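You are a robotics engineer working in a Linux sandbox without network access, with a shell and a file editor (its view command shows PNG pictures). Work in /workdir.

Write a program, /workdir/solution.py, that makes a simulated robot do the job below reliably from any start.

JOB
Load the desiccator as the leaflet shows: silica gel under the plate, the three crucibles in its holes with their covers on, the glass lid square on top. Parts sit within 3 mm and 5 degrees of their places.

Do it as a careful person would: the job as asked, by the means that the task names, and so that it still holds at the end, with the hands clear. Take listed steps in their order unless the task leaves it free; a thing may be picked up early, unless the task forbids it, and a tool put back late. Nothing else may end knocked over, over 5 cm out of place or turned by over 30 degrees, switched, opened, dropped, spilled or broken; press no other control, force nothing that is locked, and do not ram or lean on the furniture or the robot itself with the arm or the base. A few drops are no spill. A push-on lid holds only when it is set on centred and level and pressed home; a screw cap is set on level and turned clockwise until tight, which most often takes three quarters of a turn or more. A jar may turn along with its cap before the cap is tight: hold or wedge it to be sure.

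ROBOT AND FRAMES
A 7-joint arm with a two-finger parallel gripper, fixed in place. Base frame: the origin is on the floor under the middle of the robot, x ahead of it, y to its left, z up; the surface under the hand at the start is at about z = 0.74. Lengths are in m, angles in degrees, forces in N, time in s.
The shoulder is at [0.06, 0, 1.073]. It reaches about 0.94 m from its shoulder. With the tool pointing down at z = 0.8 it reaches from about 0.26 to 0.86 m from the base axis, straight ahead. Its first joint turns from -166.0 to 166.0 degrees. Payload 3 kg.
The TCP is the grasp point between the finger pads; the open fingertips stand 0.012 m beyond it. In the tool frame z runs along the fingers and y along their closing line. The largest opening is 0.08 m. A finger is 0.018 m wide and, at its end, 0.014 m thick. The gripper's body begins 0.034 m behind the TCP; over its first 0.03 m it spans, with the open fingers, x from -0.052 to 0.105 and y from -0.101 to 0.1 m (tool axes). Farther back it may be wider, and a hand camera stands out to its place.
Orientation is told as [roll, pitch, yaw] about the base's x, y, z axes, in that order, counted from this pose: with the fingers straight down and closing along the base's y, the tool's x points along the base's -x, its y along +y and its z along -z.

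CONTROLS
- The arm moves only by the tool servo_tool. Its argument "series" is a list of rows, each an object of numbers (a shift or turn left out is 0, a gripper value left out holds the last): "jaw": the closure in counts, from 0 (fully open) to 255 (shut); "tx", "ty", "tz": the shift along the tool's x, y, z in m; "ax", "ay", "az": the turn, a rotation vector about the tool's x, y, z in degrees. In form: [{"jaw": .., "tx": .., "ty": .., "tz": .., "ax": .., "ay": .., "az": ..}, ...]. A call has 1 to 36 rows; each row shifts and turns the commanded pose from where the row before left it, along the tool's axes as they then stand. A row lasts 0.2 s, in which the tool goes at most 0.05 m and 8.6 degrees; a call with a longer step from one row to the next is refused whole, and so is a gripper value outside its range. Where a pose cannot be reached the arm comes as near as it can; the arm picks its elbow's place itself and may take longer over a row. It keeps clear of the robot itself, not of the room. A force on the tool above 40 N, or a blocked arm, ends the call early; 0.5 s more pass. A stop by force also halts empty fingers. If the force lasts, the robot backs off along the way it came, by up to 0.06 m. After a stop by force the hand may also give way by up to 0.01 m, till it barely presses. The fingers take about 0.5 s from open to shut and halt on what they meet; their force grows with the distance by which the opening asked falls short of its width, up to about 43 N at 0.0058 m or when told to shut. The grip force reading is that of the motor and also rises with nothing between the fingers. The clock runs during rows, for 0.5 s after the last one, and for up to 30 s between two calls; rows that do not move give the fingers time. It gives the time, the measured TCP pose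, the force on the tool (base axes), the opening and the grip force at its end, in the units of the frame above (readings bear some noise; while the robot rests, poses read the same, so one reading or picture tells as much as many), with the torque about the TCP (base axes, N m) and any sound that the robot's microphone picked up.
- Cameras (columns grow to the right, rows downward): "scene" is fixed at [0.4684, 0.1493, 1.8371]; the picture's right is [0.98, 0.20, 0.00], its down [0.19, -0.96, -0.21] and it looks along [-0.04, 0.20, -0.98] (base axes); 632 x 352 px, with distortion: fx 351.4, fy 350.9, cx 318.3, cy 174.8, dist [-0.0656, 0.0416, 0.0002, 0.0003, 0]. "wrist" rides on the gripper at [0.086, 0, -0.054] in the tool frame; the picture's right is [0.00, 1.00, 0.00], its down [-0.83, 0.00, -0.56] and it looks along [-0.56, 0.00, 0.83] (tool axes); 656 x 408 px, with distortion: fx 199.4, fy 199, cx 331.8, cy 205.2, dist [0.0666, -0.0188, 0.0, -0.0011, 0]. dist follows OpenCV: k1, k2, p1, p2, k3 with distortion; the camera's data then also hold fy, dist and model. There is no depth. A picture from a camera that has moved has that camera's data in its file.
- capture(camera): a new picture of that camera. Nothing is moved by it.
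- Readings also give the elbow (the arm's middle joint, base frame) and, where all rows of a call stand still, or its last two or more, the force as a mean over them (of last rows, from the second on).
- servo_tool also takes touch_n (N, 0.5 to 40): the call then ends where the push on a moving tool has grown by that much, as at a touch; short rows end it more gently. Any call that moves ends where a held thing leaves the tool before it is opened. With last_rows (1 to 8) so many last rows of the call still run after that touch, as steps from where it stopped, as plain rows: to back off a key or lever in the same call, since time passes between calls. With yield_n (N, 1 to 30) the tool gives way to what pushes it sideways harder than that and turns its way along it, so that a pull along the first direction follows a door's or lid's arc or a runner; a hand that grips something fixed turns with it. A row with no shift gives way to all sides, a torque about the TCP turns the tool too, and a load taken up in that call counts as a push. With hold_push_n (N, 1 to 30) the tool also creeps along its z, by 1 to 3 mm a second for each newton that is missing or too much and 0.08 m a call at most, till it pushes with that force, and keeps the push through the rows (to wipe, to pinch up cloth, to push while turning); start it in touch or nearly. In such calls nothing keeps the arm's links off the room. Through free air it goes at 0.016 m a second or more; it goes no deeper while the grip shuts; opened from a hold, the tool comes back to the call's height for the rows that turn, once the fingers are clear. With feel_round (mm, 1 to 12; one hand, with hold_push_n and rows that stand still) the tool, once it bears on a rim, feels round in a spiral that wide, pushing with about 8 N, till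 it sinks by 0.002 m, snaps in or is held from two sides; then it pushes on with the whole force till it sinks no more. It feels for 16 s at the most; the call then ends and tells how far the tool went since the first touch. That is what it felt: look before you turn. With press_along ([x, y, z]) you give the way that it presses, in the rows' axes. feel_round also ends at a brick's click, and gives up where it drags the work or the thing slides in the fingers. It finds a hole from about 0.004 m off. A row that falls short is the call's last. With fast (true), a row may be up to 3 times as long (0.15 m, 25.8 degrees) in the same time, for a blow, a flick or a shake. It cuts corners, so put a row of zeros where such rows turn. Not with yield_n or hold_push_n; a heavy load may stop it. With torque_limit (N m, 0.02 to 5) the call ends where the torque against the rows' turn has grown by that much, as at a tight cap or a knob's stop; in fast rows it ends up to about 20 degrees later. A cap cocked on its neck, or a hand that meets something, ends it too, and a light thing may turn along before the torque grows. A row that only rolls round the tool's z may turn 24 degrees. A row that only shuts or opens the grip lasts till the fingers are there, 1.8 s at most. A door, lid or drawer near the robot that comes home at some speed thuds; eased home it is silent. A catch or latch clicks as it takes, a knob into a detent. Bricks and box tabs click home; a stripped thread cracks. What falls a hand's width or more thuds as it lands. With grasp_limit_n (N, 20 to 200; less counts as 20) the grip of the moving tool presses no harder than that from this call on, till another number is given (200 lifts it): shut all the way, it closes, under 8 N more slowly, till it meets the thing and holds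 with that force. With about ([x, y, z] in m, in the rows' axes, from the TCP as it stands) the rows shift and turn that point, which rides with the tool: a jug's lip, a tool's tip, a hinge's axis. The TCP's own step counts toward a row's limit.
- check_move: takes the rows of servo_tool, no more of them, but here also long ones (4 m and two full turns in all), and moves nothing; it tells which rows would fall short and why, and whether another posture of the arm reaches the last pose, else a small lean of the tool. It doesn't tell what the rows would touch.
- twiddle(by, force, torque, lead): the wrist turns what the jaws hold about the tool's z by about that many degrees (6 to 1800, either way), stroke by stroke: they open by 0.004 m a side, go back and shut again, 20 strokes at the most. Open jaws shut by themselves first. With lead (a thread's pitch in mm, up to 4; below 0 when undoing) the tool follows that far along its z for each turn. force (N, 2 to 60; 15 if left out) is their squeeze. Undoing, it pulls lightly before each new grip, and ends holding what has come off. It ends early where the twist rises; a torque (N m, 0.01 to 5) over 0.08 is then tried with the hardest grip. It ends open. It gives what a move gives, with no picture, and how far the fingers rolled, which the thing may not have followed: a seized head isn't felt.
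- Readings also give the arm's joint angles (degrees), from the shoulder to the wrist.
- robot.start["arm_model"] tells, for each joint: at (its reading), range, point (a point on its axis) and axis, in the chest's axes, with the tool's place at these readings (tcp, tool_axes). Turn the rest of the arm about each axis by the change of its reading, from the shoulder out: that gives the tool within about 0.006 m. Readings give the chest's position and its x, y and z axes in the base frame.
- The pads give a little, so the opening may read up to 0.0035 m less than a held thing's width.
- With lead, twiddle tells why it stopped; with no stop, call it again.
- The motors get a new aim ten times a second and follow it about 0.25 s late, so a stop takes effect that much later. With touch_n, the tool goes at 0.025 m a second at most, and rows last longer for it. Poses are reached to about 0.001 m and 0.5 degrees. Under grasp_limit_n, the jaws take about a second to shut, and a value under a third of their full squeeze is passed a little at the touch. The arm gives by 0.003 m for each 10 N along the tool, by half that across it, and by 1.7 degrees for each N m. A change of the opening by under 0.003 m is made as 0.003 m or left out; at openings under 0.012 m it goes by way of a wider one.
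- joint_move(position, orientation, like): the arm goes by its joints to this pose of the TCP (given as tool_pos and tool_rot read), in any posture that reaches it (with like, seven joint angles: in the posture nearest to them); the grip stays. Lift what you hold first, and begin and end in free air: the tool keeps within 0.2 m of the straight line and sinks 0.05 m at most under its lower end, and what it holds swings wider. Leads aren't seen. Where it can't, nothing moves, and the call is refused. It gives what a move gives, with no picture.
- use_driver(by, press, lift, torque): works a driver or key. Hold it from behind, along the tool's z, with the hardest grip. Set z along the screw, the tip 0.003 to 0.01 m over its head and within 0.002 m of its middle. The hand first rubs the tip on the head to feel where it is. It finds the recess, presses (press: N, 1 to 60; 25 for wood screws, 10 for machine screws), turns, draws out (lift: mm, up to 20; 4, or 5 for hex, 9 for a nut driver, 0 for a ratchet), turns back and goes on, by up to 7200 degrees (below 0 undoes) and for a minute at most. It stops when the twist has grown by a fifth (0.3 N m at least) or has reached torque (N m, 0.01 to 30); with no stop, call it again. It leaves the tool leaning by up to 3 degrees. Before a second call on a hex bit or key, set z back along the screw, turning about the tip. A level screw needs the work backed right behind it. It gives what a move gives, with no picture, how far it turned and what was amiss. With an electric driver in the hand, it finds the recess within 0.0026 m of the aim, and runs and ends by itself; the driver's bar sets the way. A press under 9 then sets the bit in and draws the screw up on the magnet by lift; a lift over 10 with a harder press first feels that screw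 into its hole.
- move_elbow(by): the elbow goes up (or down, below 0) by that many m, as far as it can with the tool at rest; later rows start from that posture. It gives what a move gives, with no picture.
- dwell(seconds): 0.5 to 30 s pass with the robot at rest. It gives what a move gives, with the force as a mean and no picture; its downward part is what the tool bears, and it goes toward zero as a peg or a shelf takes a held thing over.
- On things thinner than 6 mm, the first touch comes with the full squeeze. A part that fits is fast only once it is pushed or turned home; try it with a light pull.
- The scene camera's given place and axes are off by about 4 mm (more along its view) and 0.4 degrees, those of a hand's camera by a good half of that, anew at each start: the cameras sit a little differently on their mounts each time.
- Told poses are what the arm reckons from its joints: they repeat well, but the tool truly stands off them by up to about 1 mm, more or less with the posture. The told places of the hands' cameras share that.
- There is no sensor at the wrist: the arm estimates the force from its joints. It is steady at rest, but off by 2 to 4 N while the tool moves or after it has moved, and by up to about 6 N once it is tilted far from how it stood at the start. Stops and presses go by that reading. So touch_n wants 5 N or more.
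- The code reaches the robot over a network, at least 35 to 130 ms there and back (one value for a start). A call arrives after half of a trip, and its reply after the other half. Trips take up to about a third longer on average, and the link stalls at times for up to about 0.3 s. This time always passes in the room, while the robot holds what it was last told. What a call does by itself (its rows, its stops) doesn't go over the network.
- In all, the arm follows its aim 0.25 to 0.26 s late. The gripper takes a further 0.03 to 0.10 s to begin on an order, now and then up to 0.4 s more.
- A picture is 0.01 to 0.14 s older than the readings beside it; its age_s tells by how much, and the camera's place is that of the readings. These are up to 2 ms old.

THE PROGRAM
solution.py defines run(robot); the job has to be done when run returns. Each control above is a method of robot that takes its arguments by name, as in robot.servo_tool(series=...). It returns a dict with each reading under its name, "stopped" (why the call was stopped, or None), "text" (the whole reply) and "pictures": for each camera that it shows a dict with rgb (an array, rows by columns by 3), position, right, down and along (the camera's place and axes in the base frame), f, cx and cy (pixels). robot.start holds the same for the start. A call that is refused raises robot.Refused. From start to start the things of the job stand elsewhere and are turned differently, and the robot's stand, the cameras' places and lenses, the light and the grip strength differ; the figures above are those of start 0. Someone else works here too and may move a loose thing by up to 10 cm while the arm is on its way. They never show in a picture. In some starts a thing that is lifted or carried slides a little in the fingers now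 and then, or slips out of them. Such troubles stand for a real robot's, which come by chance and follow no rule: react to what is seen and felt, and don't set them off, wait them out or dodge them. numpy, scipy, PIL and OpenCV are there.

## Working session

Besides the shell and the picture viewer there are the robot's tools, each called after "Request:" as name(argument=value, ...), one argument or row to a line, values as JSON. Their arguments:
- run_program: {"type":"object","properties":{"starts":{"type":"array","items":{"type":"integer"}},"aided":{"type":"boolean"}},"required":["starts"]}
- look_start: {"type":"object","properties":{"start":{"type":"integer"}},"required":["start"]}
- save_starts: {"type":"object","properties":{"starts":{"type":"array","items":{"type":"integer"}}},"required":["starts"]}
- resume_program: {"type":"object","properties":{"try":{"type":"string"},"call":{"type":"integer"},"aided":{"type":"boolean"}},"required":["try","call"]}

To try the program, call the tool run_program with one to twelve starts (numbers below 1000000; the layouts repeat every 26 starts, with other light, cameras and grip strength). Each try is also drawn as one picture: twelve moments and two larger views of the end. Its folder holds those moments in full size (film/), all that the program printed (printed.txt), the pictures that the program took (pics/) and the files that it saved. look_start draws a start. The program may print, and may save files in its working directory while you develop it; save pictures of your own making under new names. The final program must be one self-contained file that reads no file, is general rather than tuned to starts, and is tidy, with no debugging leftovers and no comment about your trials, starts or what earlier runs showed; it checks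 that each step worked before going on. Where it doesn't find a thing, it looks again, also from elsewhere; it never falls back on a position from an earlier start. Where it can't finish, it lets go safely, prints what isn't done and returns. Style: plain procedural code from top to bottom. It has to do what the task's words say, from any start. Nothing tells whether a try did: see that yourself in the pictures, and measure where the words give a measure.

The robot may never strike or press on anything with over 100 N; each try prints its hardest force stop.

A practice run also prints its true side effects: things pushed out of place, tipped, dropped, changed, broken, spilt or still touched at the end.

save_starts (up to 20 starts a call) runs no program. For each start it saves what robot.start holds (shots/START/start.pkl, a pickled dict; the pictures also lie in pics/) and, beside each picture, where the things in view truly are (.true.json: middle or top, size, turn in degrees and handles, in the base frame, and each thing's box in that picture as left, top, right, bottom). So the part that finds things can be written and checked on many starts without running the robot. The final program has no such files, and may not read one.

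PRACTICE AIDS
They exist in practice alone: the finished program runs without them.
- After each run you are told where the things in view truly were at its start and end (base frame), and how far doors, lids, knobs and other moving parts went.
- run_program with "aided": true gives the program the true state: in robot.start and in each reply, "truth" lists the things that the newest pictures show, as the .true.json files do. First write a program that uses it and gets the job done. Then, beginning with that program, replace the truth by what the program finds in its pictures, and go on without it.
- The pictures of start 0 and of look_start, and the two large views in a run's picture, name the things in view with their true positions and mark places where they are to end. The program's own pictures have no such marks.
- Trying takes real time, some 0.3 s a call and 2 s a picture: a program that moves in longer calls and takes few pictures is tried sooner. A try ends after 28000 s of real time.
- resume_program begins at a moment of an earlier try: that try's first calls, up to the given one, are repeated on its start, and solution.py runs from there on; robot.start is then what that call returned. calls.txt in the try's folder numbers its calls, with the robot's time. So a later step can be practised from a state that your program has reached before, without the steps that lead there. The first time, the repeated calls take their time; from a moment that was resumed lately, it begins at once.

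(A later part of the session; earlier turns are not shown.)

```bash
cd /workdir; cat dev/c_vision.py dev/d_find.py
```

```text
# ---------------------------------------------------------------- the hand's camera

def camera_pose(view, error=None):
    """Place and axes of the camera for a view, corrected for the error of its mount."""
    error = state["mount_error"] if error is None else error
    return view["told_place"] + view["told_axes"] @ error[:3], view["told_axes"] @ turn(error[3:])


def project(view, points, error=None):
    eye, axes = camera_pose(view, error)
    local = (points - eye) @ axes
    depth = np.maximum(local[..., 2], 0.002)
    x, y = local[..., 0] / depth, local[..., 1] / depth
    k1, k2, p1, p2, k3 = view["dist"]
    r2 = np.minimum(x * x + y * y, 4.0)
    gain = 1 + r2 * (k1 + r2 * (k2 + r2 * k3))
    u = x * gain + 2 * p1 * x * y + p2 * (r2 + 2 * x * x)
    v = y * gain + p1 * (r2 + 2 * y * y) + 2 * p2 * x * y
    return np.stack([u, v], -1) * view["focal"] + view["centre"]


def sample(image, pixels):
    """Image values at a two-dimensional array of pixels; zero outside of the picture."""
    return cv2.remap(image, pixels.astype(np.float32), None, cv2.INTER_LINEAR)


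def make_view(picture, point, axes, opening):
    """A picture with its lens, its brightness and orange images, their edges, and what the hand hides."""
    told_axes = np.array([picture["right"], picture["down"], picture["along"]], float).T
    view = dict(told_place=np.array(picture["position"], float),
                told_axes=Rotation.from_matrix(told_axes).as_matrix(),
                focal=np.array([picture["f"], picture.get("fy", picture["f"])]),
                centre=np.array([picture["cx"], picture["cy"]]) - 0.5,
                dist=picture.get("dist", np.zeros(5)), point=point, axes=axes)
    rgb = picture["rgb"].astype(np.float32)
    rgb *= 140.0 / np.percentile(rgb, 70)
    view["rgb"] = rgb
    for name, mix, blur, faint in (("light", (0.75, 0.15, 0.1), 0.7, 1.2), ("orange", (1, 0, -1), 0.9, 3.0)):
        image = cv2.GaussianBlur(rgb @ np.float32(mix), (0, 0), blur)
        sharp = image - cv2.GaussianBlur(image, (0, 0), 4.0)
        slope = np.dstack([cv2.Sobel(sharp, cv2.CV_32F, 1, 0), cv2.Sobel(sharp, cv2.CV_32F, 0, 1)]) / 8
        steep = np.linalg.norm(slope, axis=2, keepdims=True)
        floor = max(faint, 1.8 * float(np.median(steep)))
        view[name] = dict(image=image, edges=slope / np.sqrt(steep ** 2 + floor ** 2), floor=floor)
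    free = np.zeros(rgb.shape[:2], np.uint8)
    free[4:-4, 4:-4] = 1
    half = opening / 2
    hidden = [box_points((-0.02, 0.022), (y, y + 0.05), (-0.05, -0.032)) for y in (-0.1, -0.05, 0.0, 0.05)]
    for side in (-1, 1):
        pad = box_points((-0.0095, 0.0095), (side * half, side * (half + 0.013)), (-0.008, 0.0125))
        root = box_points((-0.011, 0.011), (side * (half + 0.008), side * (half + 0.024)), (-0.034, -0.02))
        hidden += [pad, np.vstack([pad[pad[:, 2] < 0], root])]
    for solid in hidden:
        corners = np.clip(project(view, point + solid @ axes.T), -2000, 2000)
        cv2.fillConvexPoly(free, cv2.convexHull(np.round(corners).astype(np.int32)), 0)
    view["free"] = cv2.erode(free, np.ones((5, 5), np.uint8)).astype(np.float32)
    return view


def look():
    """Take a picture with the hand's camera. Its place also steadies the reading of the tool's pose."""
    picture = state["robot"].capture(camera="wrist")["pictures"]["wrist"]
    place = np.array(picture["position"], float)
    axes = np.array([picture["right"], picture["down"], picture["along"]], float).T
    mounts = state["mounts"]
    mounts.append((axes.T @ (state["point"] - place), axes.T @ state["axes"]))
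    state["point"] = place + axes @ np.median([m[0] for m in mounts], axis=0)
    state["axes"] = Rotation.from_matrix(axes @ np.median([m[1] for m in mounts], axis=0)).as_matrix()
    return make_view(picture, state["point"], state["axes"], state["width"])


# ---------------------------------------------------------------- outlines of the parts

def new_part(kind, foot, axes=None):
    return dict(kind=kind, foot=np.array(foot, float), axes=np.eye(3) if axes is None else axes)


def to_base(part, local):
    return part["foot"] + np.asarray(local) @ part["axes"].T


def distance(part, other):
    """How far two parts' feet are apart, seen from above."""
    return np.linalg.norm((part["foot"] - other["foot"])[:2])


def angle_between(part, other):
    return np.degrees(np.arccos(np.clip(part["axes"][:, 2] @ other["axes"][:, 2], -1.0, 1.0)))


def levelled(part):
    return new_part(part["kind"], part["foot"], turn_onto(part["axes"][:, 2], UP) @ part["axes"])


def tilt_of(part):
    return np.degrees(np.arccos(np.clip(part["axes"][2, 2], -1.0, 1.0)))


def hole_places():
    return np.array([HOLE_OFFSET * direction(120 * k) + PLATE_TOP * UP for k in range(3)])


def corners_of(kind):
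    corners = np.array([row[:2] for row in PROFILES[kind]], float) / 1000
    return np.vstack([[0.0, corners[0, 1]], corners, [0.0, corners[-1, 1]]])


def hidden_by(part, points, eye):
    """Which points have some of a part between them and the eye."""
    start = (points - part["foot"]) @ part["axes"]
    ray = (eye - part["foot"]) @ part["axes"] - start
    ray /= np.linalg.norm(ray, axis=1, keepdims=True)
    climb = np.where(np.abs(ray[:, 2]) < 1e-6, 1e-6, ray[:, 2])
    corners = corners_of(part["kind"])
    hidden = np.zeros(len(points), bool)
    for (r0, z0), (r1, z1) in zip(corners, corners[1:]):
        if z1 - z0 < 0.001 or (part["kind"] in GLASS and max(r0, r1) > 0.02):
            continue
        ends = np.stack([z0 + 0.0002 - start[:, 2], z1 - 0.0002 - start[:, 2]]) / climb
        first, last = np.maximum(ends.min(0), 0.001), np.minimum(ends.max(0), 0.2)
        lengths = first + (last - first) * np.linspace(0, 1, 16)[:, None]
        passed = start + lengths[..., None] * ray
        wall = r0 + (r1 - r0) * (passed[..., 2] - z0) / (z1 - z0)
        hidden |= (last > first) & (np.hypot(passed[..., 0], passed[..., 1]) < wall - 0.0003).any(0)
    return hidden


def outline(view, part, others=(), spacing=2.5, with_holes=True):
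    """The edge points of a part that a view should show: in the part's frame, in the picture,
    their outward normals there, and the sign of the brightness step along these."""
    kind = part["kind"]
    eye = camera_pose(view)[0]
    local_eye = (eye - part["foot"]) @ part["axes"]
    pitch = spacing * max(np.linalg.norm(local_eye), 0.05) / view["focal"][0]
    corners = corners_of(kind)
    pieces = []

    def circle(radius):
        angles = np.linspace(0, 2 * np.pi, int(np.clip(2 * np.pi * radius / pitch, 12, 150)), endpoint=False)
        outward = np.stack([np.cos(angles), np.sin(angles), 0 * angles], -1)
        return outward, np.cross(UP, outward)

    def add(points, along, outward, sign, chosen, outer=False):
        if sign is not None:
            pieces.append(np.hstack([points, along, outward, np.tile([sign, outer], (len(points), 1))])[chosen])

    for k, (_, _, as_outline, as_crease, as_wall) in enumerate(PROFILES[kind], 1):
        (radius, height), before, after = corners[k], corners[k] - corners[k - 1], corners[k + 1] - corners[k]
        outward, along = circle(radius)
        points = radius * outward + height * UP
        faces = [((local_eye - points) * (dz * outward - dr * UP)).sum(1) > 0 for dr, dz in (before, after)]
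        add(points, along, outward, as_outline, faces[0] != faces[1], outer=after[1] > 0 or before[1] > 0)
        add(points, along, outward, as_crease, faces[0] & faces[1])
        if as_wall is not None:
            edge_on = (radius + after[0] / after[1] * (local_eye[2] - height)) / np.hypot(*local_eye[:2])
            share = np.linspace(0.1, 0.9, int(np.clip(after[1] / pitch, 3, 20)))[:, None]
            for side in (-1, 1) if abs(edge_on) < 1 else ():
                angle = np.arctan2(local_eye[1], local_eye[0]) + side * np.arccos(edge_on)
                outward = direction(np.degrees(angle)) + 0 * share
                along = after[0] * outward + after[1] * UP
                add(radius * outward + height * UP + share * along, along / np.linalg.norm(after),
                    outward, as_wall, share[:, 0] > 0)
    if kind == "plate" and with_holes:
        outward, along = circle(HOLE_RADIUS)
        for middle in hole_places():
            add(middle + HOLE_RADIUS * outward, along, outward, 1, outward @ (local_eye - middle) > 0)
    table = np.vstack(pieces)
    points = to_base(part, table[:, :3])
    pixels = project(view, points)
    along, outward = (project(view, points + 1e-4 * table[:, k:k + 3] @ part["axes"].T) - pixels for k in (3, 6))
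    normals = along[:, ::-1] * [1, -1] / (np.linalg.norm(along, axis=1, keepdims=True) + 1e-12)
    normals *= np.where((normals * outward).sum(1) < 0, -1, 1)[:, None]
    shown = ~hidden_by(part, points, eye)
    for other in others:
        if other is not part and np.linalg.norm(other["foot"] - part["foot"]) < 0.25:
            shown &= ~hidden_by(other, points, eye)
    signs = table[:, 9]
    if kind in PORCELAIN and part["foot"][2] > TABLE + 0.02:
        signs = signs * (table[:, 10] == 0)
    return table[shown, :3], pixels[shown], normals[shown], signs[shown]


def channel(view, part):
    return view["orange" if part["kind"] == "can" else "light"]


def agreement(view, part, pixels, normals, signs):
    """For rows of outline pixels: the sum of their agreement with the picture's edges (1 for a
    clear edge, 0 for chance), and how many of them are in sight."""
    free = sample(view["free"], pixels)
    edges = sample(channel(view, part)["edges"], pixels)
    across = edges[..., 0] * normals[:, 0] + edges[..., 1] * normals[:, 1]
    along = edges[..., 0] * normals[:, 1] - edges[..., 1] * normals[:, 0]
    score = np.where(signs == 0, across ** 2 - along ** 2, signs * across * np.abs(across))
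    return (score * free).sum(1), free.sum(1)


def match(view, part, others=()):
    """How well a part's outline agrees with a view, from about 0 to 1."""
    _, pixels, normals, signs = outline(view, part, others)
    if len(pixels) < 8:
        return 0.0
    total, seen = agreement(view, part, pixels[None], normals, signs)
    return float(total[0] / max(seen[0], 0.4 * len(pixels), 20))


def shifted_matches(views, part, shifts, others=(), with_holes=True):
    """The match of a part in several views for each of many small shifts of it."""
    total, weight = np.zeros(len(shifts)), np.zeros(len(shifts))
    for view in views:
        local, pixels, normals, signs = outline(view, part, others, with_holes=with_holes)
        every = slice(None, None, 1 + len(local) // 100)
        local, pixels, normals, signs = local[every], pixels[every], normals[every], signs[every]
        if len(local) < 8:
            continue
        points = to_base(part, local)
        slopes = np.stack([project(view, points + 0.001 * step) - pixels for step in np.eye(3)]) / 0.001
        moved = np.float32(pixels) + np.tensordot(np.float32(shifts), np.float32(slopes), 1)
        moved += np.float32(project(view, points[0] + shifts) - moved[:, 0])[:, None]
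        score, seen = agreement(view, part, moved, np.float32(normals), np.float32(signs))
        total += score / len(local)
        weight += seen / len(local)
    return total / np.maximum(weight, 0.5 + 0.2 * (len(views) - 1))


def grid(reach, step, axes=((1, 0, 0), (0, 1, 0))):
    """Shifts that cover a square along two axes."""
    span = np.arange(-round(reach / step), round(reach / step) + 1) * step
    return np.stack(np.meshgrid(span, span), -1).reshape(-1, 2) @ np.array(axes, float)


def edge_points(view, part, others, reach):
    """Where the picture's edges lie near a part's outline: (points of the part, pixels, normals, weights)."""
    local, pixels, normals, signs = outline(view, part, others)
    if not len(local):
        return local, pixels, normals, signs
    image = channel(view, part)
    steps = np.arange(-reach - 1, reach + 1.01, 0.5)
    lines = pixels[:, None] + steps[:, None] * normals[:, None]
    aside = (normals[:, ::-1] * [1, -1])[:, None]
    profile = np.mean([sample(image["image"], lines + k * aside) for k in (-1, 0, 1)], axis=0)
    slope = profile[:, 2:] - profile[:, :-2]
    slope = np.where(signs[:, None] == 0, np.abs(slope), signs[:, None] * slope)
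    inner = slope[:, 1:-1]
    peaks = (inner >= slope[:, :-2]) & (inner >= slope[:, 2:])
    best = np.argmax(inner * peaks * np.exp(-(steps[2:-2] / reach) ** 2), axis=1) + 1
    rows = np.arange(len(local))
    before, peak, after = (slope[rows, best + k] for k in (-1, 0, 1))
    offset = steps[best + 1] + 0.25 * (before - after) / np.minimum(before - 2 * peak + after, -1e-6)
    good = peaks[rows, best - 1] & (peak > 0.8 * image["floor"]) & (sample(view["free"], pixels[None])[0] > 0.99)
    weights = peak / np.hypot(peak, 2.5 * image["floor"])
    weights /= 0.3 * np.sqrt(max(good.sum(), 20) / 20)
    return local[good], (pixels + offset[:, None] * normals)[good], normals[good], weights[good]


def misfit(view, part, edges, error=None):
    """Distances of edge points from a part's outline, weighted, with large ones played down."""
    local, pixels, normals, weights = edges
    gaps = ((project(view, to_base(part, local), error) - pixels) * normals).sum(1)
    return weights * 0.4 * np.arcsinh(gaps / 0.4)


def changed(part, change):
    """The part shifted by change[:3] and turned by change[3:] about its foot (base axes)."""
    return new_part(part["kind"], part["foot"] + change[:3], turn(change[3:]) @ part["axes"])


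def pose_gap(part, expected, spread, frame=np.eye(3), pivot=0.0):
    """How far a part's pose is from an expected one, in units of the spread (m and degrees along the
    frame's axes); the shift is that of the point on its axis at the pivot's height."""
    shift = to_base(part, pivot * UP) - to_base(expected, pivot * UP)
    angles = np.degrees(Rotation.from_matrix(part["axes"] @ expected["axes"].T).as_rotvec())
    return np.concatenate([shift @ frame, angles @ frame]) / spread


def refine(views, part, others, prior):
    """Fit a part's pose to the edges near its outline; prior(part) gives the gaps to what is expected."""
    for reach in (3.0, 2.0, 1.5):
        edges = [edge_points(view, part, others, reach) for view in views]
        if sum(len(found[0]) for found in edges) < 8:
            break

        def gaps(change):
            trial = changed(part, change)
            return np.concatenate([misfit(view, trial, found) for view, found in zip(views, edges)] + [prior(trial)])

        fit = least_squares(gaps, np.zeros(6), x_scale=[0.001] * 3 + [0.02] * 3, method="lm", max_nfev=120)
        part = changed(part, fit.x)
    return part


def turn_to_holes(views, plate, others=()):
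    """The plate turned about its axis so that its holes lie on those in the views."""
    trials = [changed(plate, np.array([0, 0, 0, *(plate["axes"][:, 2] * np.radians(angle))]))
              for angle in np.arange(-60, 60, 2.5)]
    return max(trials, key=lambda trial: sum(match(view, trial, others) for view in views))


def locate(views, part, others=(), reach=0.008, rise_spread=0.0005, tilt_spread=0.3):
    """Find a standing part near where it is expected. Returns it and its match."""
    others = [other for other in others if other is not part]
    shifts = grid(reach, max(0.001, reach / 14))
    best = shifts[np.argmax(shifted_matches(views, part, shifts, others))]
    spread = np.array([0.02, 0.02, rise_spread, tilt_spread, tilt_spread, 10.0])
    found = refine(views, new_part(part["kind"], part["foot"] + best, part["axes"]), others,
                   lambda trial: pose_gap(trial, part, spread))
    return found, np.mean([match(view, found, others) for view in views])

# ---------------------------------------------------------------- finding the parts

def solve_mount(sightings, parts):
    """Fit the camera's mount error and the parts' poses to sightings (view, index of the part, pose
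    in that view alone). Returns the parts and each sighting's typical misfit."""
    edges = [edge_points(view, seen, (), 2.0) for view, _, seen in sightings]
    mount_spread = np.array([0.0025] * 3 + [np.radians(0.3)] * 3)
    spreads = {"plate": np.array([0.05, 0.05, 0.002, 0.5, 0.5, 20.0]),
               "bowl": np.array([0.05, 0.05, 0.0002, 0.2, 0.2, 1.0])}

    def unpack(values):
        return [changed(part, values[6 * k + 6:6 * k + 12]) for k, part in enumerate(parts)]

    def misfits(values):
        trials = unpack(values)
        return [misfit(view, trials[k], found, values[:6]) for (view, k, _), found in zip(sightings, edges)]

    def gaps(values):
        priors = [pose_gap(trial, part, spreads[part["kind"]]) for trial, part in zip(unpack(values), parts)]
        return np.concatenate(misfits(values) + priors + [values[:6] / mount_spread])

    start = np.concatenate([state["mount_error"], np.zeros(6 * len(parts))])
    fit = least_squares(gaps, start, x_scale=([0.001] * 3 + [0.005] * 3) * (1 + len(parts)))
    state["mount_error"] = fit.x[:6]
    return unpack(fit.x), [np.median(np.abs(m / found[3])) for m, found in zip(misfits(fit.x), edges)]


def footprint(part):
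    return SOLIDS[part["kind"]][0][0]


def overlaps(part, others):
    """Whether a part would stand where one of the others does."""
    return any(distance(part, other) < footprint(part) + footprint(other) - 0.006 for other in others)


def in_sight(view, points):
    eye, axes = camera_pose(view)
    ahead = (points - eye) @ axes[:, 2] > 0.5 * np.linalg.norm(points - eye, axis=1)
    return ahead & (sample(view["free"], project(view, points)[None])[0] > 0.5)


def search(views, kind, middle, reach, others):
    """Upright parts of a kind that may stand on the table round a middle, the likeliest first."""
    side = 0.1 if reach > 0.3 else 0.05
    tiles = middle * FLAT + (TABLE + (0.0 if kind == "bowl" else 0.75 * TRAY_FLOOR)) * UP + grid(reach, side)
    radius = np.linalg.norm((tiles - state["shoulder"])[:, :2], axis=1)
    shifts = grid(side / 2, 0.0025)
    count = int(round(np.sqrt(len(shifts))))
    found = []
    for tile in tiles[(radius > 0.3) & (radius < 1.02)]:
        showing = [view for view in views if in_sight(view, tile + grid(side / 2, side / 2)).any()]
        if showing:
            scores = shifted_matches(showing, new_part(kind, tile), shifts, with_holes=False).reshape(count, count)
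            peaks = (scores >= cv2.dilate(scores, np.ones((9, 9)))) & (scores > 0.25)
            found += [(scores.flat[k], new_part(kind, tile + shifts[k])) for k in np.flatnonzero(peaks)]
    chosen = []
    for _, part in sorted(found, key=lambda entry: -entry[0]):
        if not overlaps(part, list(others) + chosen):
            chosen.append(part)
    return chosen


def sight(views, part, others, reach, rise_spread=0.003):
    """A standing part's pose near where it is expected, or None if the views do not show it there.
    A tilt counts only if it is marked and seen from the side."""
    rays = [camera_pose(view)[0] - part["foot"] for view in views]
    from_side = any(ray[2] < 0.94 * np.linalg.norm(ray) for ray in rays)
    start = levelled(part) if from_side else part
    if part["kind"] == "bowl" and state["mount_error"].any():
        rise_spread = 0.0002
    if part["kind"] == "plate":
        start = turn_to_holes(views, locate(views, start, others, reach, rise_spread, 6.0)[0], others)
        start = levelled(start) if from_side else start
    found, score = locate(views, start, others, reach, rise_spread, 0.1)
    if from_side and part["kind"] != "bowl":
        tilted, tilted_score = locate(views, part if tilt_of(part) > 1.0 else start, others, reach, rise_spread, 6.0)
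        if tilt_of(tilted) > 3.5 and tilted_score > score + 0.02:
            found, score = tilted, tilted_score
    return found if score > SURE[part["kind"]] else None


def spot_in(view, kind, place, others):
    """A part of a kind that a view shows on the table round a place, or None."""
    for candidate in search([view], kind, place, 0.15, others)[:3]:
        found = sight([view], candidate, others, 0.004)
        if found is not None:
            return found
    return None


def held_pose(view, expected, others=()):
    """The pose of a part in the fingers, which may have slid or swung a little. Returns it and its match."""
    axes = view["axes"]
    pivot = float((view["point"] - expected["foot"]) @ expected["axes"][:, 2])
    shifts = grid(0.010, 0.001, (axes[:, 0], axes[:, 2]))
    costs = (np.linalg.norm(shifts, axis=1) / 0.010) ** 2 * 0.06
    trials = []
    for angle in np.arange(-20, 21, 4):
        swing = turn(axes[:, 1] * np.radians(angle))
        part = new_part(expected["kind"], view["point"] + swing @ (expected["foot"] - view["point"]),
                        swing @ expected["axes"])
        scores = shifted_matches([view], part, shifts, others) - costs - 0.06 * (angle / 20) ** 2
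        trials.append((scores.max(), new_part(part["kind"], part["foot"] + shifts[np.argmax(scores)], part["axes"])))
    spread = np.array([0.003, 0.001, 0.003, 3.0, 8.0, 10.0])
    found = refine([view], max(trials, key=lambda trial: trial[0])[1], others,
                   lambda trial: pose_gap(trial, expected, spread, axes, pivot))
    return found, match(view, found, others)
```

```bash
cd /workdir; cat dev/e_task.py dev/z_dev.py; cat dev/lg.sh lg.sh 2>/dev/null
```

```text
# ---------------------------------------------------------------- keeping track of the parts

def others_than(*parts):
    return [other for other in state["parts"] if not any(other is part for part in parts)]


def parts_of(kind):
    return [part for part in state["parts"] if part["kind"] == kind]


def set_pose(part, found):
    part.update(foot=found["foot"], axes=found["axes"])


def contents():
    """The parts that are in or on the bowl."""
    bowl = state["bowl"]
    return [part for part in others_than(bowl, state["held"]) if distance(part, bowl) < BOWL_INSIDE]


def clear_height():
    """A height at which the empty hand passes over everything."""
    tops = [part["foot"][2] + SOLIDS[part["kind"]][-1][2] for part in others_than(state["held"])]
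    return max([TABLE + BOWL_RIM] + tops) + 0.05


def look_from(point, swivel=0.0):
    axes = tool_axes(point, swivel)
    travel(np.asarray(point, float), axes, clear_height(), FULL_OPENING)
    return look()


def look_down_on(part, swivel=0.0):
    return look_from([*part["foot"][:2], clear_height()], swivel)


def survey(offset):
    """Three pictures from high up, across the table that the fixed camera is aimed at."""
    camera = state["robot"].start["pictures"]["scene"]
    place, along = np.array(camera["position"], float), np.array(camera["along"], float)
    aim = bearing(place + along * (TABLE - place[2]) / along[2]) + offset
    angles = sorted([aim - 30.0, aim, aim + 30.0], reverse=bearing(state["point"]) > aim)
    state["survey"] = [look_from(state["shoulder"] * FLAT + 0.55 * direction(angle) + 1.05 * UP) for angle in angles]


def seek(kind, place, others, swivel=0.0):
    """Look for a part round a place from a middling height. Returns it or None."""
    outward = direction(bearing(place))
    radius = np.clip((place - state["shoulder"]) @ outward - 0.03, 0.35, 0.76)
    point = state["shoulder"] * FLAT + radius * outward + max(TABLE + 0.19, clear_height()) * UP
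    return spot_in(look_from(point, swivel), kind, place, others)


def find(kind, others, near=None):
    """Find a part that is none of the others: round a place first, then anywhere on the table."""
    for swivel in (0.0, 70.0, -70.0) if near is not None else ():
        found = seek(kind, near, others, swivel)
        if found is not None:
            return found
    for offset, swivel in ((None, 0.0), (15.0, 50.0), (-15.0, -50.0), (45.0, 0.0), (-45.0, 0.0)):
        if offset is not None:
            survey(offset)
        for candidate in search(state["survey"], kind, state["shoulder"], 1.0, others)[:3]:
            found = seek(kind, candidate["foot"], others, swivel)
            if found is not None:
                return found
    return None


def find_again(part):
    """Find a part that is not where it was thought to be. Returns False if it is nowhere to be seen."""
    if part["kind"] == "bowl":
        found = find("bowl", others_than(part, *contents()), part["foot"])
        if found is not None:
            follow_bowl(found, look_down_on(found))
    else:
        found = find(part["kind"], others_than(part), part["foot"])
        if found is not None:
            set_pose(part, found)
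    return found is not None


def follow_bowl(found, view):
    """Take a new pose of the bowl; if it has been moved, what is in it has gone along and may have turned."""
    bowl, inside = state["bowl"], contents()
    shift = (found["foot"] - bowl["foot"]) * FLAT
    rest = others_than(bowl, *inside)

    def turned(part, angle):
        spin = turn(np.radians(angle) * UP)
        return new_part(part["kind"], found["foot"] + spin @ (part["foot"] + shift - found["foot"]), spin @ part["axes"])

    def fit(angle):
        trials = [turned(part, angle) for part in inside]
        return sum(match(view, trial, trials + rest) for trial in trials if trial["kind"] != "can")

    angle = max(np.arange(-60, 60, 2.0), key=fit) if np.linalg.norm(shift) > 0.004 else 0.0
    for part in inside:
        set_pose(part, turned(part, angle))
    bowl["foot"] = bowl["foot"] + shift


def track_bowl(view):
    """Bring the bowl and what is in it up to date. Returns False if the view does not show it."""
    bowl = state["bowl"]
    found = sight([view], bowl, others_than(bowl), 0.008)
    if found is None:
        found = spot_in(view, "bowl", bowl["foot"], others_than(bowl, state["held"], *contents()))
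    if found is not None:
        follow_bowl(found, view)
    return found is not None


def calibrate():
    """Measure how the hand's camera sits on its mount, from pictures all round the plate and one of the bowl."""
    parts = [state["plate"], state["bowl"]]
    views = []
    for swivel, height, back in ((0, 0.17, 0.06), (-90, 0.12, -0.02), (0, 0.085, 0.0), (90, 0.12, 0.02),
                                 (180, 0.11, -0.03)):
        point = parts[0]["foot"] + height * UP
        views.append((look_from(point - back * direction(bearing(point) + swivel), swivel), 0))
    views.append((look_from(parts[1]["foot"] + 0.17 * UP), 1))
    fitted = parts
    for _ in range(2):
        located = [locate([view], fitted[k], (), 0.012, 0.004, 0.7) for view, k in views]
        if any(score < SURE[found["kind"]] for found, score in located):
            return False
        fitted, misfits = solve_mount([(*views[k], found) for k, (found, _) in enumerate(located)], parts)
    if max(misfits) > 0.4:
        state["mount_error"] = np.zeros(6)
        return False
    for part, found in zip(parts, fitted):
        set_pose(part, levelled(found))
    return True


def take_stock():
    """Find all the parts and calibrate the camera. Returns what is amiss, or None."""
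    survey(0.0)
    for kind, count in COUNTS.items():
        for _ in range(count):
            found = find(kind, state["parts"])
            if found is None:
                return f"a {kind} was not found"
            state["parts"].append(found)
            state[kind] = found
        if kind == "bowl":
            if not (calibrate() or any(find_again(state["plate"]) and find_again(found) and calibrate()
                                       for _ in range(2))):
                return "the camera could not be calibrated"
    return None


# ---------------------------------------------------------------- planning a move

def place_of(part, target):
    """The part as it is to stand at a target: (support, point in its frame), or (None, point on the table)."""
    support, point = target
    return new_part(part["kind"], point if support is None else to_base(support, point), levelled(part)["axes"])


def release_place(part, target, lean):
    """Where a part is let go. The hand is wider than the bowl, so the can is let go a little over its floor."""
    place = place_of(part, target)
    if part["kind"] == "can" and target[0] is not None:
        place["foot"][2] = TABLE + BOWL_RIM + 0.0025 + 0.00045 * abs(lean) - 0.034 - GRIPS["can"]["height"]
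    return place


def release_swivel(part, target, lean):
    return best_swivel(release_place(part, target, lean), lean, GRIPS[part["kind"]]["release"], others_than(part))


def plan_grip(part, target, blocked):
    """The (swivel, lean) of a grip with which a part can be taken and set at a target, or None."""
    plans = []
    for lean in LEANS:
        into_bowl = target[0] is not None and part["kind"] != "lid"
        if (into_bowl and abs(lean) > 10) or (plans and min(plans)[0] < abs(lean) / 3):
            break
        take = best_swivel(part, lean, GRIPS[part["kind"]]["opening"], others_than(part), blocked)
        give = take and release_swivel(part, target, lean)
        if give:
            plans.append((take[0] + give[0] + abs(lean) / 3, take[1], lean))
    return min(plans)[1:] if plans else None


def free_spots(part):
    """Bare, flat places among the parts and within easy reach, as targets, the best first."""
    others = others_than(part)
    feet = np.array([other["foot"] for other in state["parts"]])
    hull = cv2.convexHull(np.float32(feet[:, :2]))
    disc = grid(footprint(part) + 0.012, 0.002)
    disc = disc[np.linalg.norm(disc, axis=1) < footprint(part) + 0.012]
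    spots = []
    for point in feet.mean(0) * FLAT + TABLE * UP + grid(0.45, 0.015):
        spot = new_part(part["kind"], point)
        if (0.42 < np.linalg.norm((point - state["shoulder"])[:2]) < 0.77
                and cv2.pointPolygonTest(hull, tuple(map(float, point[:2])), True) > -0.03
                and min(distance(spot, other) - footprint(other) for other in others) > footprint(part) + 0.02):
            edges = [sample(view["light"]["edges"], project(view, point + disc)[None])[0]
                     for view in state["survey"] if in_sight(view, point + disc).all()]
            if edges:
                roughness = np.percentile(np.mean([(found ** 2).sum(1) for found in edges], axis=0), 97)
                spots.append((roughness + 0.3 * distance(spot, part), point))
    return [(None, point) for _, point in sorted(spots, key=lambda entry: entry[0])]


def plan_stopover(part, target, blocked):
    """For a part that needs a new grip on its way: a place to set it down and the grip to get it there."""
    for spot in free_spots(part)[:12]:
        plan = plan_grip(part, spot, blocked)
        before = dict(part)
        set_pose(part, place_of(part, spot))
        onward = plan and plan_grip(part, target, ())
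        set_pose(part, before)
        if onward:
            return spot, plan
    return None, None


# ---------------------------------------------------------------- taking up and setting down

def note_hold(pose):
    """Keep the held part's pose in the tool frame."""
    state["hold"] = (state["axes"].T @ (pose["foot"] - state["point"]), state["axes"].T @ pose["axes"])


def holding():
    """Whether the part is still in the fingers; its pose is carried along with the hand."""
    part = state["held"]
    if part is None:
        return False
    offset, axes = state["hold"]
    part.update(foot=state["point"] + state["axes"] @ offset, axes=state["axes"] @ axes)
    if abs(state["width"] - GRIPS[part["kind"]]["width"]) > 0.004 or state["reply"]["grip_force"] < 5.0:
        state["held"] = None
    return state["held"] is not None


def watch_hold(view):
    """Allow for a part having slid or swung in the fingers."""
    part = state["held"]
    found, score = held_pose(view, part)
    if score < 0.35:
        return
    middle = SOLIDS[part["kind"]][-1][2] / 2 * UP
    shift = to_base(found, middle) - to_base(part, middle)
    if angle_between(found, part) > SWING_SEEN[part["kind"]] or np.linalg.norm(shift * FLAT) > 0.0035:
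        set_pose(part, found)
    elif abs(shift[2]) > 0.002:
        part["foot"] = part["foot"] + shift[2] * UP
    note_hold(part)


def come_over(part, swivel, lean):
    """Bring the open hand over a part and look at it. Returns its pose, or None if it is not there."""
    point, axes = grip_pose(part, swivel, lean)
    travel(point + 0.05 * UP, axes, clear_height(), GRIPS[part["kind"]]["opening"])
    return sight([look()], part, others_than(part), 0.010)


def pick_up(part, swivel, lean, blocked):
    """Go down round a part, take it and lift it. Returns False if it is not in the hand after that."""
    grip, others = GRIPS[part["kind"]], others_than(part)
    point, axes = grip_pose(part, swivel, lean)
    if not move(point, axes, step=0.005, touch=7.0) and state["point"][2] > point[2] + 0.0015:
        blocked.append(swivel)
        return False
    found, score = locate([look()], part, others, 0.006, 0.0003, 0.3)
    if score < 0.4 or distance(found, part) > 0.003:
        return False
    closing = state["axes"][:, 1]
    middle = to_base(part, grip["height"] * UP)
    note_hold(new_part(part["kind"], part["foot"] + closing * ((state["point"] - middle) @ closing), part["axes"]))
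    set_jaws(0.0, grip["force"])
    state["held"] = part
    if holding():
        rise(state["point"][2] + 0.03, step=0.015)
    return holding()


def hand_pose_for(place, swivel, lean):
    """The pose of the TCP at which the held part stands upright at a place."""
    offset, part_axes = state["hold"]
    axes = tool_axes(place["foot"], swivel, lean)
    axes = turn_onto(axes @ part_axes[:, 2], UP) @ axes
    return place["foot"] - axes @ offset, axes


def track_support(view, support):
    """Bring the pose of what a part is to rest on up to date. Returns False if the bowl is not seen."""
    if not track_bowl(view):
        return False
    if support is not state["bowl"]:
        found, score = locate([view], support, others_than(support), 0.003, 0.0003, 0.1)
        if score > SURE[support["kind"]] and distance(found, support) < 0.003:
            set_pose(support, found)
    return True


def lower(part, target, swivel, lean):
    """Lower the held part to its target. Returns False if something is not as expected on the way."""
    place = release_place(part, target, lean)
    point, axes = hand_pose_for(place, swivel, lean)
    near = max(point[2] + 0.02, TABLE + 0.08)
    if part["kind"] == "plate":
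        near = max(near, point[2] - place["foot"][2] + TABLE + BOWL_RIM + 0.006)
    if not move([*point[:2], near], axes, step=0.005, touch=8.0):
        return False
    view = look()
    if not holding():
        return False
    if target[0] is not None:
        found, score = locate([view], state["bowl"], others_than(state["bowl"]), 0.006, 0.0002, 0.1)
        if score < 0.25 or distance(found, state["bowl"]) > 0.003:
            return False
    watch_hold(view)
    point, axes = hand_pose_for(place, swivel, lean)
    if place["foot"][2] > place_of(part, target)["foot"][2] + 0.005:
        point[2] = place["foot"][2] + GRIPS[part["kind"]]["height"]
        return move(point, axes, step=0.003, touch=6.0)
    move(point - 0.003 * UP, axes, step=0.003, touch=6.0)
    return state["point"][2] < point[2] + (0.004 if target[0] is not None else 0.007)


def put_down(part, target, lean):
    """Carry the held part to a target and let it go there. Returns False if it was lost or is still held."""
    for _ in range(5):
        choice = release_swivel(part, target, lean)
        if choice is None:
            return False
        aimed = place_of(part, target)
        over = new_part(part["kind"], aimed["foot"] * FLAT + CARRY_HEIGHT * UP)
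        point, axes = hand_pose_for(over, choice[1], lean)
        travel(point, axes, point[2])
        view = look()
        if not holding():
            return False
        watch_hold(view)
        if target[0] is not None and not track_support(view, target[0]):
            return False
        if distance(place_of(part, target), aimed) < 0.005 and lower(part, target, choice[1], lean) and holding():
            state["held"] = None
            set_jaws(GRIPS[part["kind"]]["release"])
            part["foot"][2] = min(part["foot"][2], max(aimed["foot"][2], TABLE + TRAY_FLOOR / 2))
            return True
        if not holding():
            return False
    return False


def let_go(part, source, lean):
    """Set a part that is still in the hand back on the table, and lift the open hand clear."""
    for spot in [source] + free_spots(part)[:3] if holding() else ():
        if holding() and put_down(part, spot, lean):
            break
    if holding():
        move(state["point"] * FLAT + (TABLE + GRIPS[part["kind"]]["height"] - 0.003) * UP, step=0.004, touch=6.0)
        holding()
    state["held"] = None
    set_jaws(max(state["width"], GRIPS[part["kind"]]["release"]))
    rise(clear_height(), step=0.015)


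def is_seated(part, target):
    """Look whether a part sits at its target; in doubt, from a second side too."""
    rise(clear_height(), step=0.015)
    views = []
    for side in (0.0, 80.0):
        swivel = swivel_of(state["point"], state["axes"])
        at_hand = not side and np.linalg.norm((state["point"] - part["foot"])[:2]) < 0.02
        views.append(look() if at_hand else look_down_on(part, side if swivel < 40.0 else 0.0))
        if part["kind"] != "lid":
            track_bowl(views[-1])
        place = place_of(part, target)
        found = sight(views, place, others_than(part), 0.008, 0.0007 if len(views) == 1 else 0.002)
        if found is not None:
            set_pose(part, found)
            middle = SOLIDS[part["kind"]][-1][2] / 2 * UP
            gap = np.linalg.norm(to_base(found, middle) - to_base(place, middle))
            if gap < (0.0018, 0.0024)[len(views) - 1] and tilt_of(found) < 4.0:
                print(f"{part['kind']} seated, {1000 * gap:.1f} mm off")
                return True
    return False


def retrieve(part):
    """Find a part after it was missed, slipped or did not seat. Returns False if it is nowhere to be seen."""
    bowl = state["bowl"]
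    if distance(part, bowl) < BOWL_INSIDE:
        view = look_down_on(bowl)
        if not track_bowl(view) and not find_again(bowl):
            return False
        found = sight([view], part, others_than(part), 0.02)
        if found is not None:
            set_pose(part, found)
            return True
    return find_again(part)


def load(part, target):
    """Bring a part to its target, again if need be. Returns whether it sits there."""
    blocked = []
    for _ in range(8):
        stop, plan = target, plan_grip(part, target, blocked)
        if plan is None:
            stop, plan = plan_stopover(part, target, blocked)
        if plan is None:
            return False
        found = come_over(part, *plan)
        if found is not None:
            as_planned = distance(found, part) < 0.006 and angle_between(found, part) < 3.0
            set_pose(part, found)
            if not as_planned:
                continue
            source = (None, part["foot"].copy())
            if pick_up(part, *plan, blocked) and put_down(part, stop, plan[1]):
                if stop is target and is_seated(part, target):
                    return True
            else:
                still_held = holding()
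                let_go(part, source, plan[1])
                if still_held and not find_again(state["bowl"]):
                    return False
        if not retrieve(part):
            return False
        if distance(part, place_of(part, target)) < 0.003 and is_seated(part, target):
            return True
    return False


# ---------------------------------------------------------------- the job

def load_all():
    """Load the parts in the leaflet's order. Returns what is amiss, or None."""
    bowl, plate = state["bowl"], state["plate"]
    if not load(state["can"], (bowl, BOWL_FLOOR * UP)):
        return "the silica gel is not in its place"
    if not load(plate, (bowl, BOWL_LEDGE * UP)):
        return "the plate is not on its ledge"
    holes = sorted(hole_places(), key=lambda hole: -np.linalg.norm(to_base(plate, hole) - state["shoulder"]))
    crucibles = sorted(parts_of("crucible"), key=lambda part: -np.linalg.norm(part["foot"] - state["shoulder"]))
    for crucible, hole in zip(crucibles, holes):
        if not load(crucible, (plate, hole - CRUCIBLE_SINK * UP)):
            return "a crucible is not in its hole"
    seats = [(crucible, (SOLIDS["crucible"][0][2] - COVER_SINK) * UP) for crucible in crucibles]
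    for cover, seat in zip(parts_of("cover"), seats):
        if not load(cover, seat):
            return "a cover is not on its crucible"
    for cover, seat in zip(parts_of("cover")[:-1], seats):
        if not is_seated(cover, seat) and not (retrieve(cover) and load(cover, seat)):
            return "a cover is not on its crucible"
    if not load(state["lid"], (bowl, BOWL_RIM * UP)):
        return "the lid is not on the bowl"
    return None


def run(robot):
    state.update(robot=robot, shoulder=np.array([0.06, 0.0, 1.073]), mount_error=np.zeros(6), mounts=[],
                 parts=[], held=None)
    take_reading(robot.start)
    amiss = take_stock() or load_all()
    rise(clear_height())
    park = state["shoulder"] * FLAT + 0.5 * direction(bearing(state["point"])) + 1.05 * UP
    move(park, tool_axes(park))
    print("The desiccator is loaded." if amiss is None else f"Not done: {amiss}, nor are the steps after that.")


# ---- development tail
import pickle as _pk, time as _tm, traceback as _tb
_LOG=open('log.txt','w'); _REC=[]; _D=[0]; _T=[[]]
_print=print
def _fmt(x):
    if isinstance(x,dict) and 'foot' in x:
        t=[q for q in _T[0] if q['name'].split()[-1]==x['kind']]; e=''
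        if t:
            c=to_base(x,UP*t[0]['size'][2]/2); q=min(t,key=lambda q:np.linalg.norm(c-q['centre'])); e=' err%s t%d'%(np.round((c-q['centre'])*1000).astype(int).tolist(),q['tilt'])
        return '<%s %s %.0f%s>'%(x['kind'],np.round(x['foot']*1000,1).tolist(),tilt_of(x),e)
    if isinstance(x,dict): return 'V'
    if isinstance(x,np.ndarray): return str(np.round(x,4).tolist()) if x.ndim==1 else 'M'
    if isinstance(x,(list,tuple)): return '('+' '.join(map(_fmt,x))+')' if len(x)<4 and (not x or not isinstance(x[0],dict) or isinstance(x,tuple)) else '[%d]'%len(x)
    if isinstance(x,(float,np.floating)): return '%.4g'%x
    return str(x)
def _log(*a): _LOG.write(' '*_D[0]+' '.join(map(str,a))+'\n'); _LOG.flush()
def print(*a): _log('##',*a)
def _wrap(name,enter):
    f=globals()[name]
    def g(*a,**k):
        if enter: _log('>',name,*map(_fmt,a)); _D[0]+=1
        try: r=f(*a,**k)
        finally:
            if enter: _D[0]-=1
        if enter: _log('<',name,_fmt(r),'t=%.0f'%state['reply']['t'])
        elif name=='move':
            if not r or np.linalg.norm(state['point']-a[0])>0.003: _log('move',_fmt(np.array(a[0])),'at',_fmt(state['point']),str(state['reply']['stopped'])[:60],state['reply']['force'],state['width'])
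        elif name=='watch_hold': _log(name,_fmt(state['held']),_fmt(state['hold'][0]),state['width'],state['reply']['grip_force'])
        elif name=='solve_mount': _log(name,np.round(r[1],2),_fmt(state['mount_error']))
        else: _log(name,_fmt(r))
        return r
    globals()[name]=g
for _n in 'seek find find_again calibrate come_over pick_up put_down lower let_go is_seated retrieve load plan_stopover'.split(): _wrap(_n,True)
for _n in 'move locate held_pose watch_hold plan_grip solve_mount'.split(): _wrap(_n,False)
class _R:
    def __init__(s,r): s.r=r; s.start=r.start; s.Refused=r.Refused; s.n=0
    def __getattr__(s,n):
        def g(**k):
            r=getattr(s.r,n)(**k); s.n+=1
            if n=='capture':
                _T[0]=r.get('truth',[]); _log('pic',len(_REC),'call',s.n)
                _REC.append(dict(tag=str(len(_REC)),pic=r['pictures'][k['camera']],r={a:b for a,b in state['reply'].items() if a!='pictures'},truth=_T[0],cal=state['mount_error'],parts=_pk.loads(_pk.dumps(state['parts']))))
            else:
                for l in r['text'].split('\n'):
                    if 'sound' in l or 'hear' in l or 'thud' in l: _log('SOUND',l[:100])
            return r
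        return g
_run=run
def run(robot):
    t=_tm.process_time()
    try: _run(_R(robot))
    except Exception: _log(_tb.format_exc()); _print(_tb.format_exc())
    finally:
        for o in _REC: o['pic']=dict(o['pic'],rgb=cv2.imencode('.webp',o['pic']['rgb'],[cv2.IMWRITE_WEBP_QUALITY,101])[1])
        _pk.dump(_REC,open('views.pkl','wb'))
    L=open('log.txt').read().split('\n')
    _print('cpu %.0f'%(_tm.process_time()-t),'pics',len(_REC),'picks',sum('> pick_up' in l for l in L),[l.strip()[3:] for l in L if l.strip().startswith('##')][-1:])
#!/bin/bash
# lg.sh run pattern n
f=/workdir/runs/$1/log.txt; awk -v p="$2" '$0~p{on=1} on' $f | sed -E 's/^ *(> [a-z_]+) .*\) ?(.*)$/\1 \2/; s/^ +//; s/, /,/g' | head -${3:-60} | cut -c1-130
```

View /workdir/start0/pics/000_scene.png

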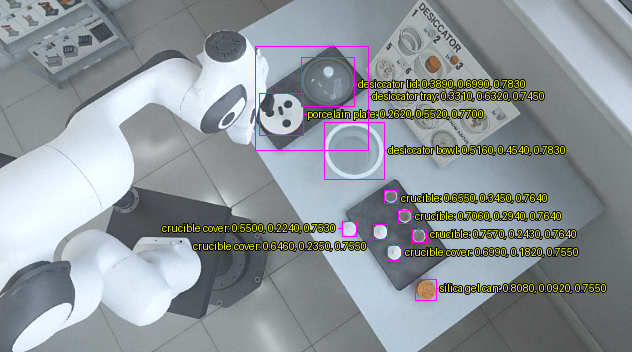

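```bash
cd /workdir; ls runs | tail -30; cat dev/lib.py; cat dev/x_drop.py
```

```text
003_start0
004_start0
005_start0
006_start0
007_start0
008_start10
008_start11
008_start14
008_start15
008_start19
008_start21
008_start23
008_start3
008_start7
008_start8
009_start7
010_start19
010_start23
011_start19
011_start23
012_start19
013_start14
013_start18
014_start14
014_start18
015_start15
015_start18
015_start19
015_start23
import pickle,glob,sys,time,os
for f in ('a_head','b_motion','c_vision','d_find'):
    if os.path.exists(f'/workdir/dev/{f}.py'): exec(open(f'/workdir/dev/{f}.py').read())
state['shoulder']=np.array([0.06,0,1.073]); state['mount_error']=np.zeros(6)
def tk(x): return x['name'].split()[-1]
def tpart(x):
    return dict(new_part(tk(x),np.array(x['centre'])-UP*x['size'][2]/2,turn(UP*np.radians(x['yaw']+90))),tilt=x['tilt'])
def tparts(o): return [tpart(x) for x in o['truth'] if tk(x) in PROFILES]
def load(run):
    D=pickle.load(open(run+'/views.pkl','rb')); D=[o for o in D if 'r' in o and o['pic']['rgb'].shape[1]==656]
    M=[]
    for o in D:
        take_reading(o['r']); p=o['pic']; A=np.array([p['right'],p['down'],p['along']]).T
        M.append((A.T@(state['point']-p['position']),A.T@state['axes'])); o['A']=A
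    m0=np.median([m[0] for m in M],0); m1=np.median([m[1] for m in M],0)
    for o in D: o['point']=o['pic']['position']+o['A']@m0; o['axes']=Rotation.from_matrix(o['A']@m1).as_matrix()
    return D
def vw(o): return make_view(o['pic'],o['point'],o['axes'],o['r']['grip_width'])
def draw(o,v,parts,others=(),s=3,box=None):
    im=cv2.resize(o['pic']['rgb'][...,::-1],None,fx=s,fy=s,interpolation=cv2.INTER_CUBIC).copy()
    fr=cv2.resize(v['free'],None,fx=s,fy=s,interpolation=0); im[cv2.morphologyEx(fr,cv2.MORPH_GRADIENT,np.ones((2,2)))>0]=(255,0,0)
    for p in parts:
        _,px,n,sg=outline(v,p,others)
        for q,g in zip(px,sg): cv2.circle(im,tuple(np.round((q+0.5)*s-0.5).astype(int).tolist()),1,{-1:(0,0,255),0:(0,200,255),1:(0,255,0)}[int(g)],-1)
    if box:
        c=project(v,to_base(parts[0],UP*SOLIDS[parts[0]['kind']][-1][2]/2))*s; h=box//2
        im=np.pad(im,((h,h),(h,h),(0,0))); c=np.clip(c,0,[656*s-1,408*s-1]).astype(int); im=im[c[1]:c[1]+box,c[0]:c[0]+box].copy()
    return im
def sheet(ims,n,f='view/a.png'):
    ims=list(ims)
    while len(ims)%n: ims.append(ims[0]*0)
    cv2.imwrite(f,np.vstack([np.hstack(ims[k:k+n]) for k in range(0,len(ims),n)]))
_load0=load
def load(run):
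    D=pickle.load(open(run+'/views.pkl','rb'))
    if 'cal' not in D[-1]: return _load0(run)
    M=[]
    for o in D:
        p=o['pic']; p['rgb']=cv2.imdecode(p['rgb'],1); take_reading(o['r']); A=np.array([p['right'],p['down'],p['along']]).T
        M.append((A.T@(state['point']-p['position']),A.T@state['axes'])); o['A']=A
    m0=np.median([m[0] for m in M],0); m1=np.median([m[1] for m in M],0)
    for o in D: o['point']=o['pic']['position']+o['A']@m0; o['axes']=Rotation.from_matrix(o['A']@m1).as_matrix()
    return D
def run(robot):
    state.update(robot=robot, shoulder=np.array([0.06, 0.0, 1.073]), mount_error=np.zeros(6), mounts=[], parts=[], held=None)
    take_reading(robot.start)
    def can():
        x=[x for x in robot.capture(camera='wrist')['truth'] if x['name'].endswith('can')][0]; return np.array(x['centre']),x['tilt']
    home=[np.array(x['centre']) for x in robot.start['truth'] if x['name'].endswith('can')][0]; move(home+UP*0.12,tool_axes(home))
    for name,h,drop,force,ops in (('tiny',.034,.003,200,[.066]),('twostage',.034,.0135,20,[.0548,.066]),('wide',.034,.0135,20,[.08]),('narrow',.034,.0135,20,[.0565])):
        out=[]
        for k in range(12):
            c,_=can(); p=c+UP*(h-0.015); A=tool_axes(p)
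            move(p+UP*.01,A,opening=0.078); move(p,A,0.01); set_jaws(0,force); rise(p[2]+0.015,0.015)
            q=home+UP*drop+(p-c)
            move(q,A,0.01); c1,t1=can()
            for op in ops: set_jaws(op,force)
            set_jaws(0.078); c2,t2=can(); d=(c2-c1)@A*1000
            out.append('%d,%d/%d'%tuple(np.round(d)))
        print(name,' '.join(out))
    # drag by the top
    for press in (5,8):
      for back in (0.014,):
        c,_=can(); u=direction(bearing(c)+90); A=tool_axes(c); A=turn(np.cross(UP,u)*np.radians(22))@A
        side=np.sign(A[:,1]@u); tip=A@np.array([0,side*0.054,0.012])
        p=c+UP*0.015-back*u-tip
        rise(0.83); move(p+UP*.01,A,opening=.08); move(p-UP*.004,A,0.002,touch=press); z=state['point'][2]-p[2]; f=state['reply']['force']
        move(state['point']+u*0.015,step=0.003); f2=state['reply']['force']; c2,t=can(); rise(0.83); c3,t3=can()
        print('drag',press,round(z*1000,1),f,f2,np.round((c2-c)@u*1000),t,np.round((c3-c)*1000),t3)
```

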